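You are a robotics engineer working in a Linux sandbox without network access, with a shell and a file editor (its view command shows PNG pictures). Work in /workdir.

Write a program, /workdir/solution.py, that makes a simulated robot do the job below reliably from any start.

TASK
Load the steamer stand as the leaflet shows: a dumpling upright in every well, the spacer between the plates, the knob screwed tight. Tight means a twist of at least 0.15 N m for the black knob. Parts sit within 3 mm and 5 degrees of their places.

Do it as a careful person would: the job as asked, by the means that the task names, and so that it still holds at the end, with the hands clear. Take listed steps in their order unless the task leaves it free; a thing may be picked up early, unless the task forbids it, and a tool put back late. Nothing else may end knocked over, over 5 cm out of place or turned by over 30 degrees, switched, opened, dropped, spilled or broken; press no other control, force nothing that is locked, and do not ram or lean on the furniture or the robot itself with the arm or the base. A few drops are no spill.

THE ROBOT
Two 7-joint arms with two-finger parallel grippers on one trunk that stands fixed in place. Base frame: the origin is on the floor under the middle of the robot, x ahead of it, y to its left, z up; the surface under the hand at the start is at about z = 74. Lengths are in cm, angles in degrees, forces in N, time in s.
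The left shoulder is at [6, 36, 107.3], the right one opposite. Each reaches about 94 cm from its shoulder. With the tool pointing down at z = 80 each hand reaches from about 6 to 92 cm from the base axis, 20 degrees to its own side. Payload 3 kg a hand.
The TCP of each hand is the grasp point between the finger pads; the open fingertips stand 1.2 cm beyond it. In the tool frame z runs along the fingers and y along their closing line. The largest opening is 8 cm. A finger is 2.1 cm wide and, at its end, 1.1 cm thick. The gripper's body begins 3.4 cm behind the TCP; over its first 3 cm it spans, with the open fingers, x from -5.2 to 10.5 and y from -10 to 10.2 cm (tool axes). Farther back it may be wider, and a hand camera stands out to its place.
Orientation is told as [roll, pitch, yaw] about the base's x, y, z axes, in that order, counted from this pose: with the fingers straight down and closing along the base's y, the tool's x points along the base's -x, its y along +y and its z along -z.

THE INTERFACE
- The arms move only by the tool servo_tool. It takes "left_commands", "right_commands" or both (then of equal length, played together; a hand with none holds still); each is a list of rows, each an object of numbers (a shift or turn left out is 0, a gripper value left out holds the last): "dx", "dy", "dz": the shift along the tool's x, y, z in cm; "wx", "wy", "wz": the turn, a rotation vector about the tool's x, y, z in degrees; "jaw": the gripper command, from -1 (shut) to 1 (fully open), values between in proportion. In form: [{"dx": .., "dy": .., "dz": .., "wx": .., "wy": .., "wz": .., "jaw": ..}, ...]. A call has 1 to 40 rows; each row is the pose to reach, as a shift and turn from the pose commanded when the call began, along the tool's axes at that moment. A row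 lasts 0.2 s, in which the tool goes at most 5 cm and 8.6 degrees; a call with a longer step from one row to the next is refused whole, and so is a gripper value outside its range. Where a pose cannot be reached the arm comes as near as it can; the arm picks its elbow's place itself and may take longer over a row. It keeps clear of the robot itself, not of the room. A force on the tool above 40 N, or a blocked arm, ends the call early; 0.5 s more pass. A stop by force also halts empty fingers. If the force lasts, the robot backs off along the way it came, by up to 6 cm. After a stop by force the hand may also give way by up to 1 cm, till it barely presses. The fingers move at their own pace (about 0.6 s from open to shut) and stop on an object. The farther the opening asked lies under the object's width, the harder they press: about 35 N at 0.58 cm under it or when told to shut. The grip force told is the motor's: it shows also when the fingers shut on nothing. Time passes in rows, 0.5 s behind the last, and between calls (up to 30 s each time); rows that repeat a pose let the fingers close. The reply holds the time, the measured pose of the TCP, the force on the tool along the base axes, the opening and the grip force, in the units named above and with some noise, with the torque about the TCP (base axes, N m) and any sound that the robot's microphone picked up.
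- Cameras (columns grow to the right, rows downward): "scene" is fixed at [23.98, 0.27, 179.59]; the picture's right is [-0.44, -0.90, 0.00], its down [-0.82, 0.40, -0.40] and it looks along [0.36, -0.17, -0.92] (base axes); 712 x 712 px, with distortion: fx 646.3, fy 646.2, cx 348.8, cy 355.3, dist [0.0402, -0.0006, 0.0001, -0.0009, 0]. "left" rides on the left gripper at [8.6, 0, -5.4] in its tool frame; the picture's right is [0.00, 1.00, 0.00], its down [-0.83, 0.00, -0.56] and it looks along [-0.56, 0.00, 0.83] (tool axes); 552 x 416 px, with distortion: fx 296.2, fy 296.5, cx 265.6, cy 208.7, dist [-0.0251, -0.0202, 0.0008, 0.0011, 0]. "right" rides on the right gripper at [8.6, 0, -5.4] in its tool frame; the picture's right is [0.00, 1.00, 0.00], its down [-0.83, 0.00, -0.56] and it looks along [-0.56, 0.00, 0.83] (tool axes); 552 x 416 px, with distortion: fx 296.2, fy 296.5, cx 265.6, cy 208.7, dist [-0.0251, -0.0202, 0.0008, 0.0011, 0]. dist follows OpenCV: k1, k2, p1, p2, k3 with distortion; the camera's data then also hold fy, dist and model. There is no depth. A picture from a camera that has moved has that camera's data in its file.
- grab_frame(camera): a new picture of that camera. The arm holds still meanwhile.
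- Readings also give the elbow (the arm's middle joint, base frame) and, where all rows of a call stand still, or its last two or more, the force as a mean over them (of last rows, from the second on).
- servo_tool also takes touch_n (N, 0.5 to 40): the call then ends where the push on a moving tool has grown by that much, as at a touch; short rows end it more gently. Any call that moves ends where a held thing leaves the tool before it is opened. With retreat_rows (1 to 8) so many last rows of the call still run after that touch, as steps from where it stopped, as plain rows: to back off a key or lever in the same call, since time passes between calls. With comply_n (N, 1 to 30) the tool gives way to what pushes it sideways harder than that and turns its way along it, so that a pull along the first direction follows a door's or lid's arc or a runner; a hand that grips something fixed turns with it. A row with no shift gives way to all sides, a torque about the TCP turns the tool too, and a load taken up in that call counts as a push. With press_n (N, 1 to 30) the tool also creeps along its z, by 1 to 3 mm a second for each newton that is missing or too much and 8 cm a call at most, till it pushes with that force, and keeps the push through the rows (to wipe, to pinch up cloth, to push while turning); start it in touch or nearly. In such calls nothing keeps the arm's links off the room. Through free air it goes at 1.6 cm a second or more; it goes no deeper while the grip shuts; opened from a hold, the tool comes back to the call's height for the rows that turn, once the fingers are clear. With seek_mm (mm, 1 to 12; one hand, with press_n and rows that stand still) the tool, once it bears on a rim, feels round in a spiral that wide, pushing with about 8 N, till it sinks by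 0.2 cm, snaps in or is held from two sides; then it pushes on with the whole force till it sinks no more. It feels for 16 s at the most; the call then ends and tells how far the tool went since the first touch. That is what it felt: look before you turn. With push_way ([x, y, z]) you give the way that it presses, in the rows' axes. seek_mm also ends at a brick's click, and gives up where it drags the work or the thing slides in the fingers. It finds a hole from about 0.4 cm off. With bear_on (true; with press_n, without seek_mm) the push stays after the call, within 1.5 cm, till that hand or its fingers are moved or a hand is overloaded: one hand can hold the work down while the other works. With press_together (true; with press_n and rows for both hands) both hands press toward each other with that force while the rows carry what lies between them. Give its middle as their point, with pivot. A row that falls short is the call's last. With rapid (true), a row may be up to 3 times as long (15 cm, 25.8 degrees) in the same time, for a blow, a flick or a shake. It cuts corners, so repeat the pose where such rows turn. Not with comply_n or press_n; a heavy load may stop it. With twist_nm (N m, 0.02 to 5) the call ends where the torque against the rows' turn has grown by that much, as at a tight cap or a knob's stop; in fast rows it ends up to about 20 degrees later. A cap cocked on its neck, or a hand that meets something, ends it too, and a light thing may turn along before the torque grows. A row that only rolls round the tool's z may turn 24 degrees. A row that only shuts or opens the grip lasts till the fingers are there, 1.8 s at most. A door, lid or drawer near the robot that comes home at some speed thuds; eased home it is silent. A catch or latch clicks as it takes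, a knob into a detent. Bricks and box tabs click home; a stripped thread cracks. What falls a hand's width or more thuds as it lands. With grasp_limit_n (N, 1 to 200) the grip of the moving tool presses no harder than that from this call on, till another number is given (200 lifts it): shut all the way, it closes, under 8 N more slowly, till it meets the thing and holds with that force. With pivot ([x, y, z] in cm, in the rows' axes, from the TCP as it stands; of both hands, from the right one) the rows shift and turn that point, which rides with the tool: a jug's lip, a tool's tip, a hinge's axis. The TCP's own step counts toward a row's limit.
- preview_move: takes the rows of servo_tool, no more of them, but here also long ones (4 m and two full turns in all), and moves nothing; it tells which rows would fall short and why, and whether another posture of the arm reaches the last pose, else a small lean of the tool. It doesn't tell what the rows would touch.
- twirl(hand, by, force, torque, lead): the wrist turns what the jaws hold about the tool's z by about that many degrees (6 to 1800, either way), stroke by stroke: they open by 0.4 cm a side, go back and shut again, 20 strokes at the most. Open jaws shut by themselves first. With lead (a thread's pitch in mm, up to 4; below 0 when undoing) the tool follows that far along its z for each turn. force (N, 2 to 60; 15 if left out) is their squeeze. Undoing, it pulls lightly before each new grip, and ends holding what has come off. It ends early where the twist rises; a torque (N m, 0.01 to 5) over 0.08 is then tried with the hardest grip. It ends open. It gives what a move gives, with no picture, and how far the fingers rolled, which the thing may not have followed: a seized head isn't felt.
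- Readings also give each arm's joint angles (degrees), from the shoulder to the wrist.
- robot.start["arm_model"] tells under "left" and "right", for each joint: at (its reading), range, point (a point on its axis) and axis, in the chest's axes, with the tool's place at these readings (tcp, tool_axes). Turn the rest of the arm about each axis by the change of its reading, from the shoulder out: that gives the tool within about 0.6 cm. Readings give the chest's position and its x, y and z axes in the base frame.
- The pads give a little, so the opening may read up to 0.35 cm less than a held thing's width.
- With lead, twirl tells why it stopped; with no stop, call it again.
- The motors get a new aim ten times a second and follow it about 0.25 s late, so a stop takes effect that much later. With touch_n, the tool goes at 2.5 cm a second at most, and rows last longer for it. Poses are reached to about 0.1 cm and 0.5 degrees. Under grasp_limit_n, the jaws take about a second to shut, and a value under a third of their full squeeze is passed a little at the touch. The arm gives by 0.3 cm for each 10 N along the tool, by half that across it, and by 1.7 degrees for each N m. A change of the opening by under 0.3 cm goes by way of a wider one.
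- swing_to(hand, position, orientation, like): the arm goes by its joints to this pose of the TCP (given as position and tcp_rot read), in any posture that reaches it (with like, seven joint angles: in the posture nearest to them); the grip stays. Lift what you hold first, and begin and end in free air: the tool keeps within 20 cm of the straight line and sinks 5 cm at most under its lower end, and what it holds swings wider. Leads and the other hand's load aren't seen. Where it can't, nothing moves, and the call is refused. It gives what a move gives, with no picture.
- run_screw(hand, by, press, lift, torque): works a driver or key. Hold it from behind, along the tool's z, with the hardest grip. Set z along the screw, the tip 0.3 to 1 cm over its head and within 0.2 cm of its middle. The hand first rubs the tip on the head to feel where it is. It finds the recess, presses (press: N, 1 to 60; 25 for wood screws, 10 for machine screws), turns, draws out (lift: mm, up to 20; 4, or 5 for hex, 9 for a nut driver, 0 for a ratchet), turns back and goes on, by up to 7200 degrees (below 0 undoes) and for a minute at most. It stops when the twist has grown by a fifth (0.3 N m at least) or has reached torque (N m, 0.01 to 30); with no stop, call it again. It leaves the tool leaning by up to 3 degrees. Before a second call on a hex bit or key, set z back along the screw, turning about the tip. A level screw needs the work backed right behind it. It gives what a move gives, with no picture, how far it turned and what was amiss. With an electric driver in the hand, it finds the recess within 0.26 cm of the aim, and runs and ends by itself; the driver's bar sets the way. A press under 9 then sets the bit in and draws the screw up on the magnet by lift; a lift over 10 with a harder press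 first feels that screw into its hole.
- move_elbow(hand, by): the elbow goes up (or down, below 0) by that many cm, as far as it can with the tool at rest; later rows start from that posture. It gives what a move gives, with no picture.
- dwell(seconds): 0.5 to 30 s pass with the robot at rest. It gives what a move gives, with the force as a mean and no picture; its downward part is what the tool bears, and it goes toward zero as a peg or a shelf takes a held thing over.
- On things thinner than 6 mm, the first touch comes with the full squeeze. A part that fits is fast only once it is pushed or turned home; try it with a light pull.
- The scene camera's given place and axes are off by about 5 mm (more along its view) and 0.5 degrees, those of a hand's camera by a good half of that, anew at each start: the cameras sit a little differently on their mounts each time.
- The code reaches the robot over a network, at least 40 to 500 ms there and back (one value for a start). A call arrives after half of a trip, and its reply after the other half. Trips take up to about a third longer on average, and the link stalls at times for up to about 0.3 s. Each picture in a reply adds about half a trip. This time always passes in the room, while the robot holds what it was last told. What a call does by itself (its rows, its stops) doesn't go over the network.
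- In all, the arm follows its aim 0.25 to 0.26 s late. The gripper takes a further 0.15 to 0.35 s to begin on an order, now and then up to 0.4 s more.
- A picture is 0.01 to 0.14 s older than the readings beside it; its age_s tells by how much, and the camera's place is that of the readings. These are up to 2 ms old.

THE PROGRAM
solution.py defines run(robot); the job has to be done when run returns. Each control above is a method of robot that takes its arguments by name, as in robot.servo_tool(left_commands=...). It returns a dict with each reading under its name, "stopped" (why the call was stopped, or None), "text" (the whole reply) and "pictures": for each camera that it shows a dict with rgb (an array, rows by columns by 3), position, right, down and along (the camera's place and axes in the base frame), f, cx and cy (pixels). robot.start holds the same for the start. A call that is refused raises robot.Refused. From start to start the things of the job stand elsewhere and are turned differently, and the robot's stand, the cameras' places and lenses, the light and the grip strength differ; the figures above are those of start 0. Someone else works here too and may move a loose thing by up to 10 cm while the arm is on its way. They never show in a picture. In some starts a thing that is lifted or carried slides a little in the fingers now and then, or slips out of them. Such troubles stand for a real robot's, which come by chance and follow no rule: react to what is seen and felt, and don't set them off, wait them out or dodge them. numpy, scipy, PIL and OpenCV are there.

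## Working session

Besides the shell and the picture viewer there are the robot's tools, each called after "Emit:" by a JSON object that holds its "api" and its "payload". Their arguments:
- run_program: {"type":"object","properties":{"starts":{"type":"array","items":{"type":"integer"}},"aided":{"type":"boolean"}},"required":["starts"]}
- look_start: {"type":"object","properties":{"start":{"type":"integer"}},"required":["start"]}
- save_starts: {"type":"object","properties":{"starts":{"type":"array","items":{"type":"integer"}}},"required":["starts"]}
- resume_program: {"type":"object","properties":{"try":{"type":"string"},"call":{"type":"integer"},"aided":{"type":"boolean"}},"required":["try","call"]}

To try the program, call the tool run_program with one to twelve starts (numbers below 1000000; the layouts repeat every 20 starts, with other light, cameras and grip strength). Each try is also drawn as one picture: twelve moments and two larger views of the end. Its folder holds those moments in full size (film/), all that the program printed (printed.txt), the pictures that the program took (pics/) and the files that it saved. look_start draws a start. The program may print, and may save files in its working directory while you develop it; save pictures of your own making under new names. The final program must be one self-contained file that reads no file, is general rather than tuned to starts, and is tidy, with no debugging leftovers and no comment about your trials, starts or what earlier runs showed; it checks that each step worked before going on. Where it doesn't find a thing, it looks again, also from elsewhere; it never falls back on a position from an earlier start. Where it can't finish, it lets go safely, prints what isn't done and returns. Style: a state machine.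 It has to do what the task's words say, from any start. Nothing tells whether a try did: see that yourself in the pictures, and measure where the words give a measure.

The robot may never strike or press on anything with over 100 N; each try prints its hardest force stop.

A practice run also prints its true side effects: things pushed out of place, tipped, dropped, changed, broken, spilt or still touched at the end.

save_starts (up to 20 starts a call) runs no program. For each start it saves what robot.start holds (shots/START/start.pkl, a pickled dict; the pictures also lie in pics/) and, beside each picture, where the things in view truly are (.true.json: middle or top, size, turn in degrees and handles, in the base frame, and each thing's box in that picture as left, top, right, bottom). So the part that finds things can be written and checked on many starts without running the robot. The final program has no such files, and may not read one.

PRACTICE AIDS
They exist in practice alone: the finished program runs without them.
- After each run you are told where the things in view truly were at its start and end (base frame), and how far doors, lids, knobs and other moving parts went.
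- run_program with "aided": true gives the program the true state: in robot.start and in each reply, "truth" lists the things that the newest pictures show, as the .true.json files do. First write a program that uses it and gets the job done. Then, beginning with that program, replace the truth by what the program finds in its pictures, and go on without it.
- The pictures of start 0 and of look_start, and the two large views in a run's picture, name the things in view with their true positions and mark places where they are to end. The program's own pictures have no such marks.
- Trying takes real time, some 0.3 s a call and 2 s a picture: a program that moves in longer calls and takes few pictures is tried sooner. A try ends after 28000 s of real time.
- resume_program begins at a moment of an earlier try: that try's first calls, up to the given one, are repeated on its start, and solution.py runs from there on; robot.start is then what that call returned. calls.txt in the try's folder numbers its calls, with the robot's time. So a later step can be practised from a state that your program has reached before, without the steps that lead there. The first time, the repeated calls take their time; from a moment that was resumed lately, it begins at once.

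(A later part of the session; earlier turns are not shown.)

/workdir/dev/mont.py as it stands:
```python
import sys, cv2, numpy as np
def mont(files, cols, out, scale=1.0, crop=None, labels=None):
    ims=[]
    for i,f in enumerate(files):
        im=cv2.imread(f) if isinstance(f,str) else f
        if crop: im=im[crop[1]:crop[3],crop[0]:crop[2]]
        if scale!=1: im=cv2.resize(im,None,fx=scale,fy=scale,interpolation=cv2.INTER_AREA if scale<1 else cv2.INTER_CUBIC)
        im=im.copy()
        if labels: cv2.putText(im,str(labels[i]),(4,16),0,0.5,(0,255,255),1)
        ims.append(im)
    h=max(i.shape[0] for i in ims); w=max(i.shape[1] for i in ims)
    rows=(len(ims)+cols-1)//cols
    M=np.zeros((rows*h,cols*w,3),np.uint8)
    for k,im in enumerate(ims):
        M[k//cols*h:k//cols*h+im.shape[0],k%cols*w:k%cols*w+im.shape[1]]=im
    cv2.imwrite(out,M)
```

View /workdir/dev/a.png

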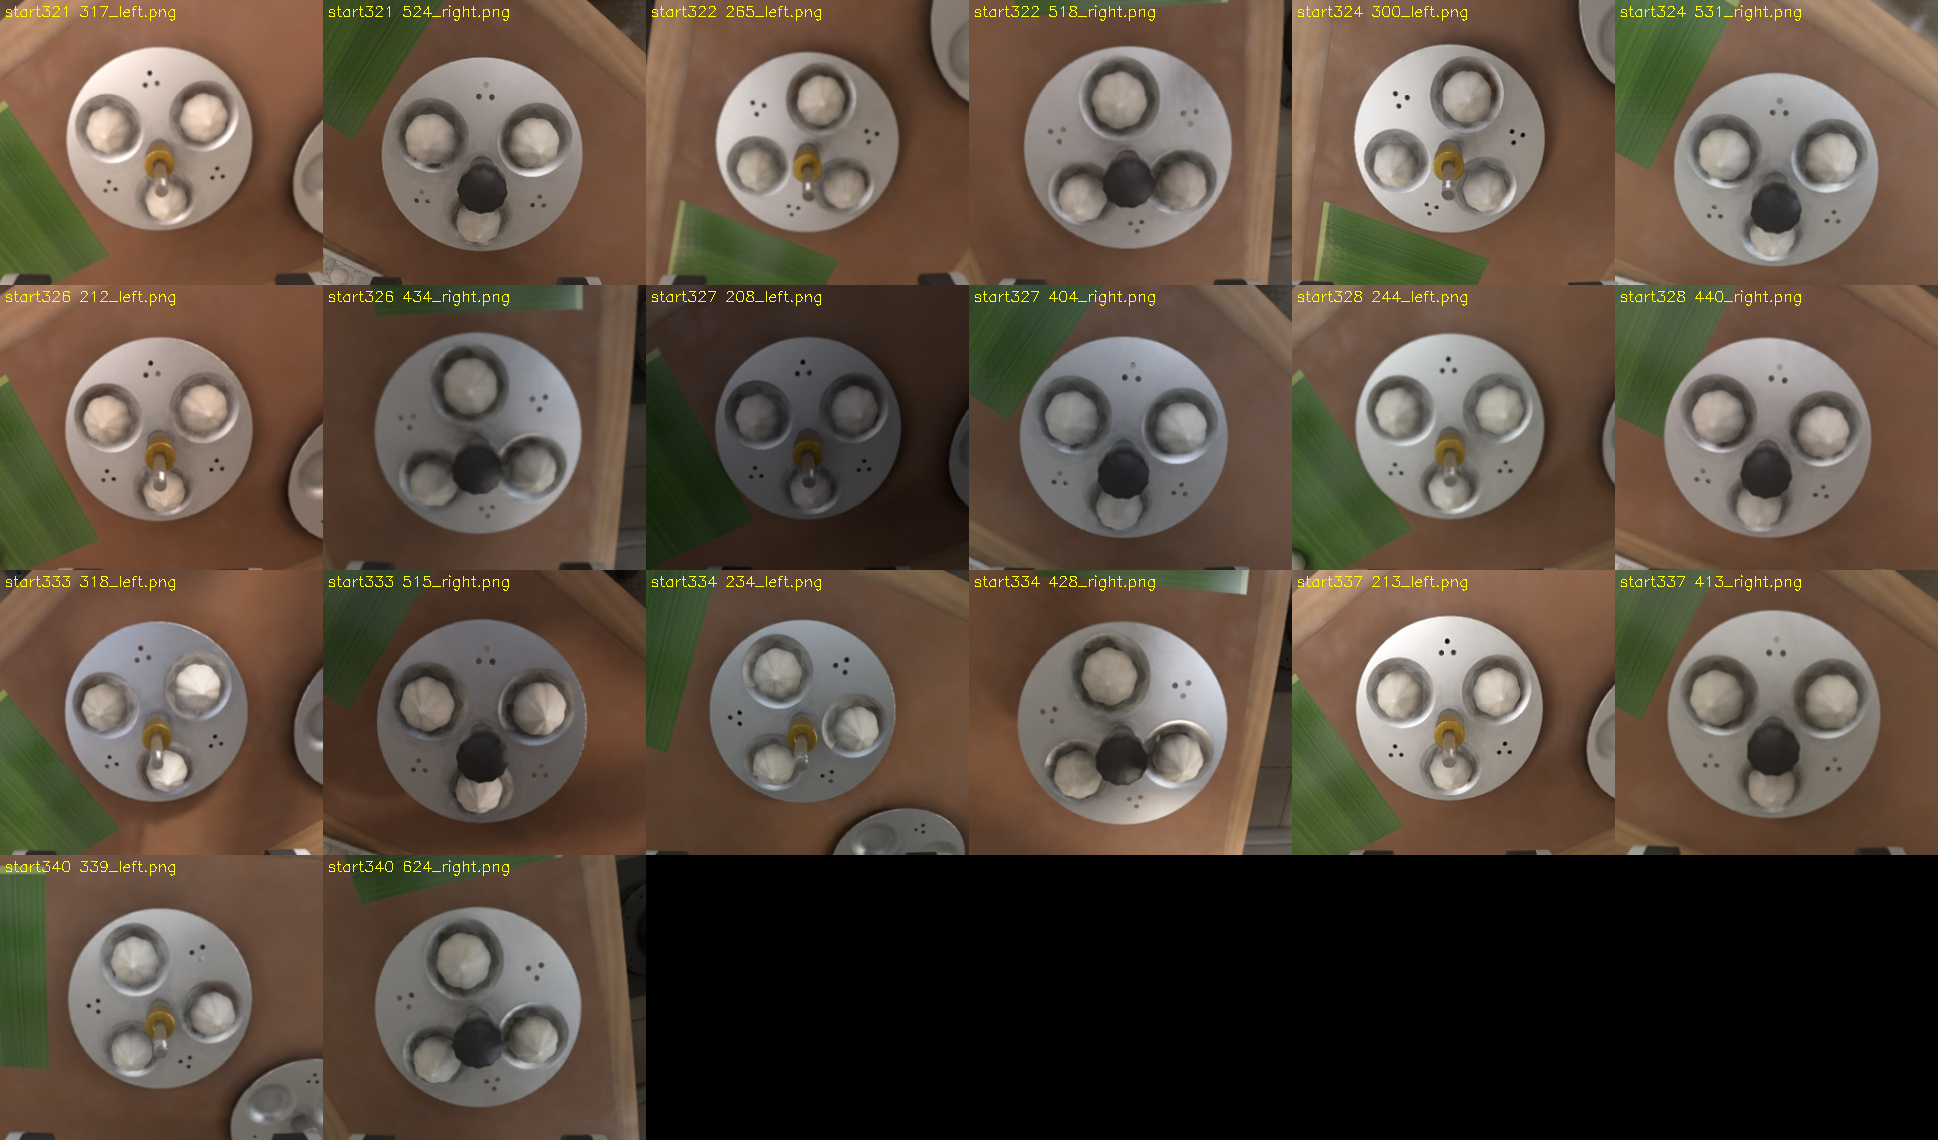

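```bash
cd /workdir/dev; python - <<'E'
import glob,cv2
from mont import mont
fs=sorted(glob.glob('/workdir/runs/041_start322/pics/*.png'),key=lambda f:int(f.split('/')[-1].split('_')[0]))
fs=[f for f in fs if 305<=int(f.split('/')[-1].split('_')[0])<=425]
mont(fs,8,'a.png',0.42,labels=[f.split('/')[-1][:-4] for f in fs])
E
cd ..; cmp solution.py runs/041_start322/solution.py && echo identical; grep -n -i "open(\|truth\|pickle\|trial\|start [0-9]\|debug" solution.py | grep -v "arm.open\|self.open\|def open\|).open(" ; grep -h "slipped" runs/041_*/printed.txt | sed 's/.*: //' | sort | uniq -c; grep -l slipped runs/041_*/printed.txt | wc -l
```

```text
identical
      8 the dumpling slipped out of the fingers
      2 the plate slipped out of the fingers
      7 the spacer slipped out of the fingers
6
```

View /workdir/dev/a.png

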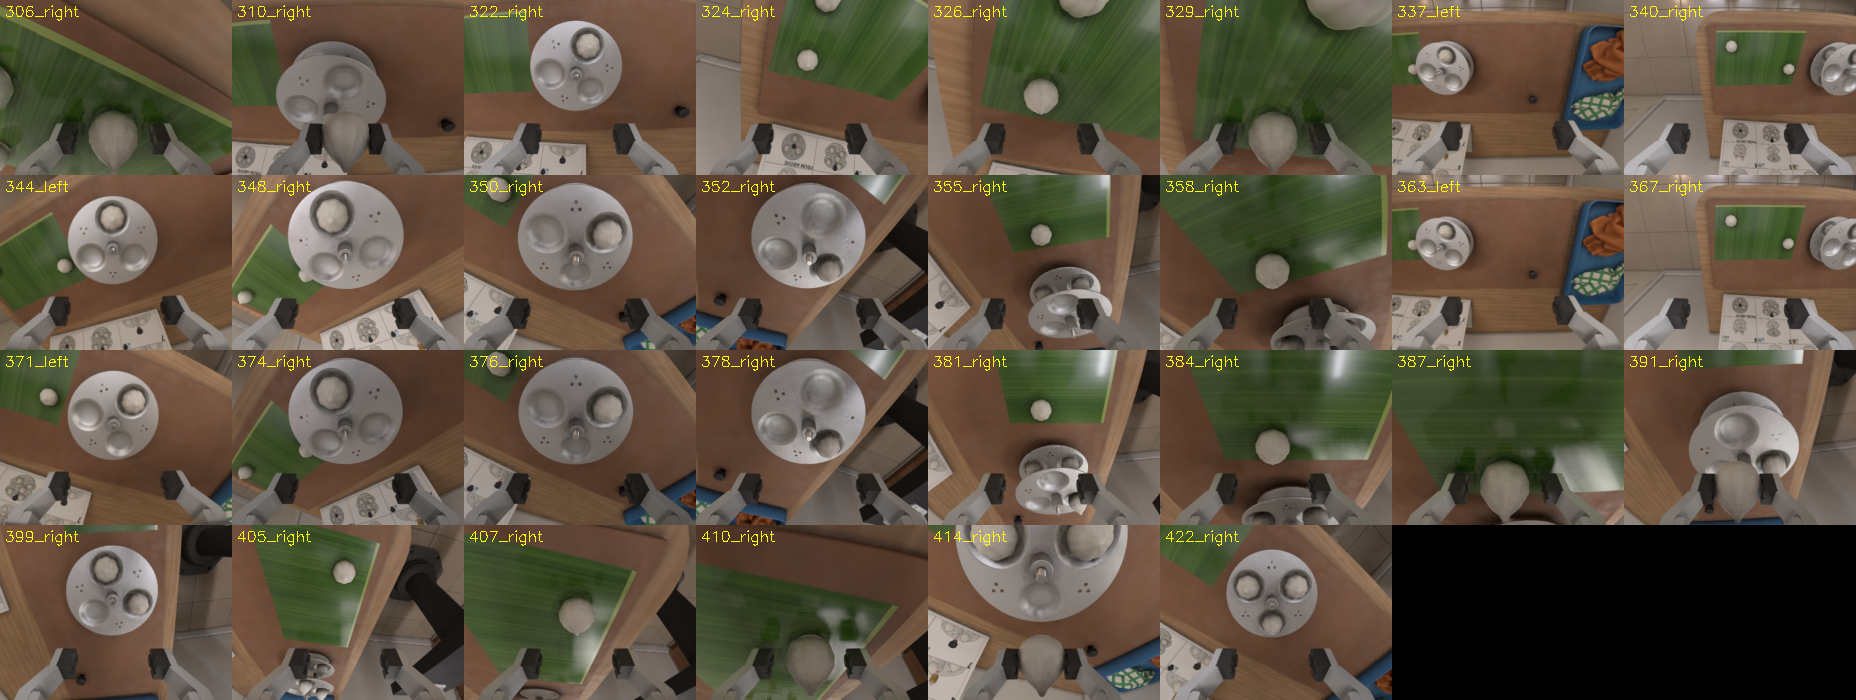

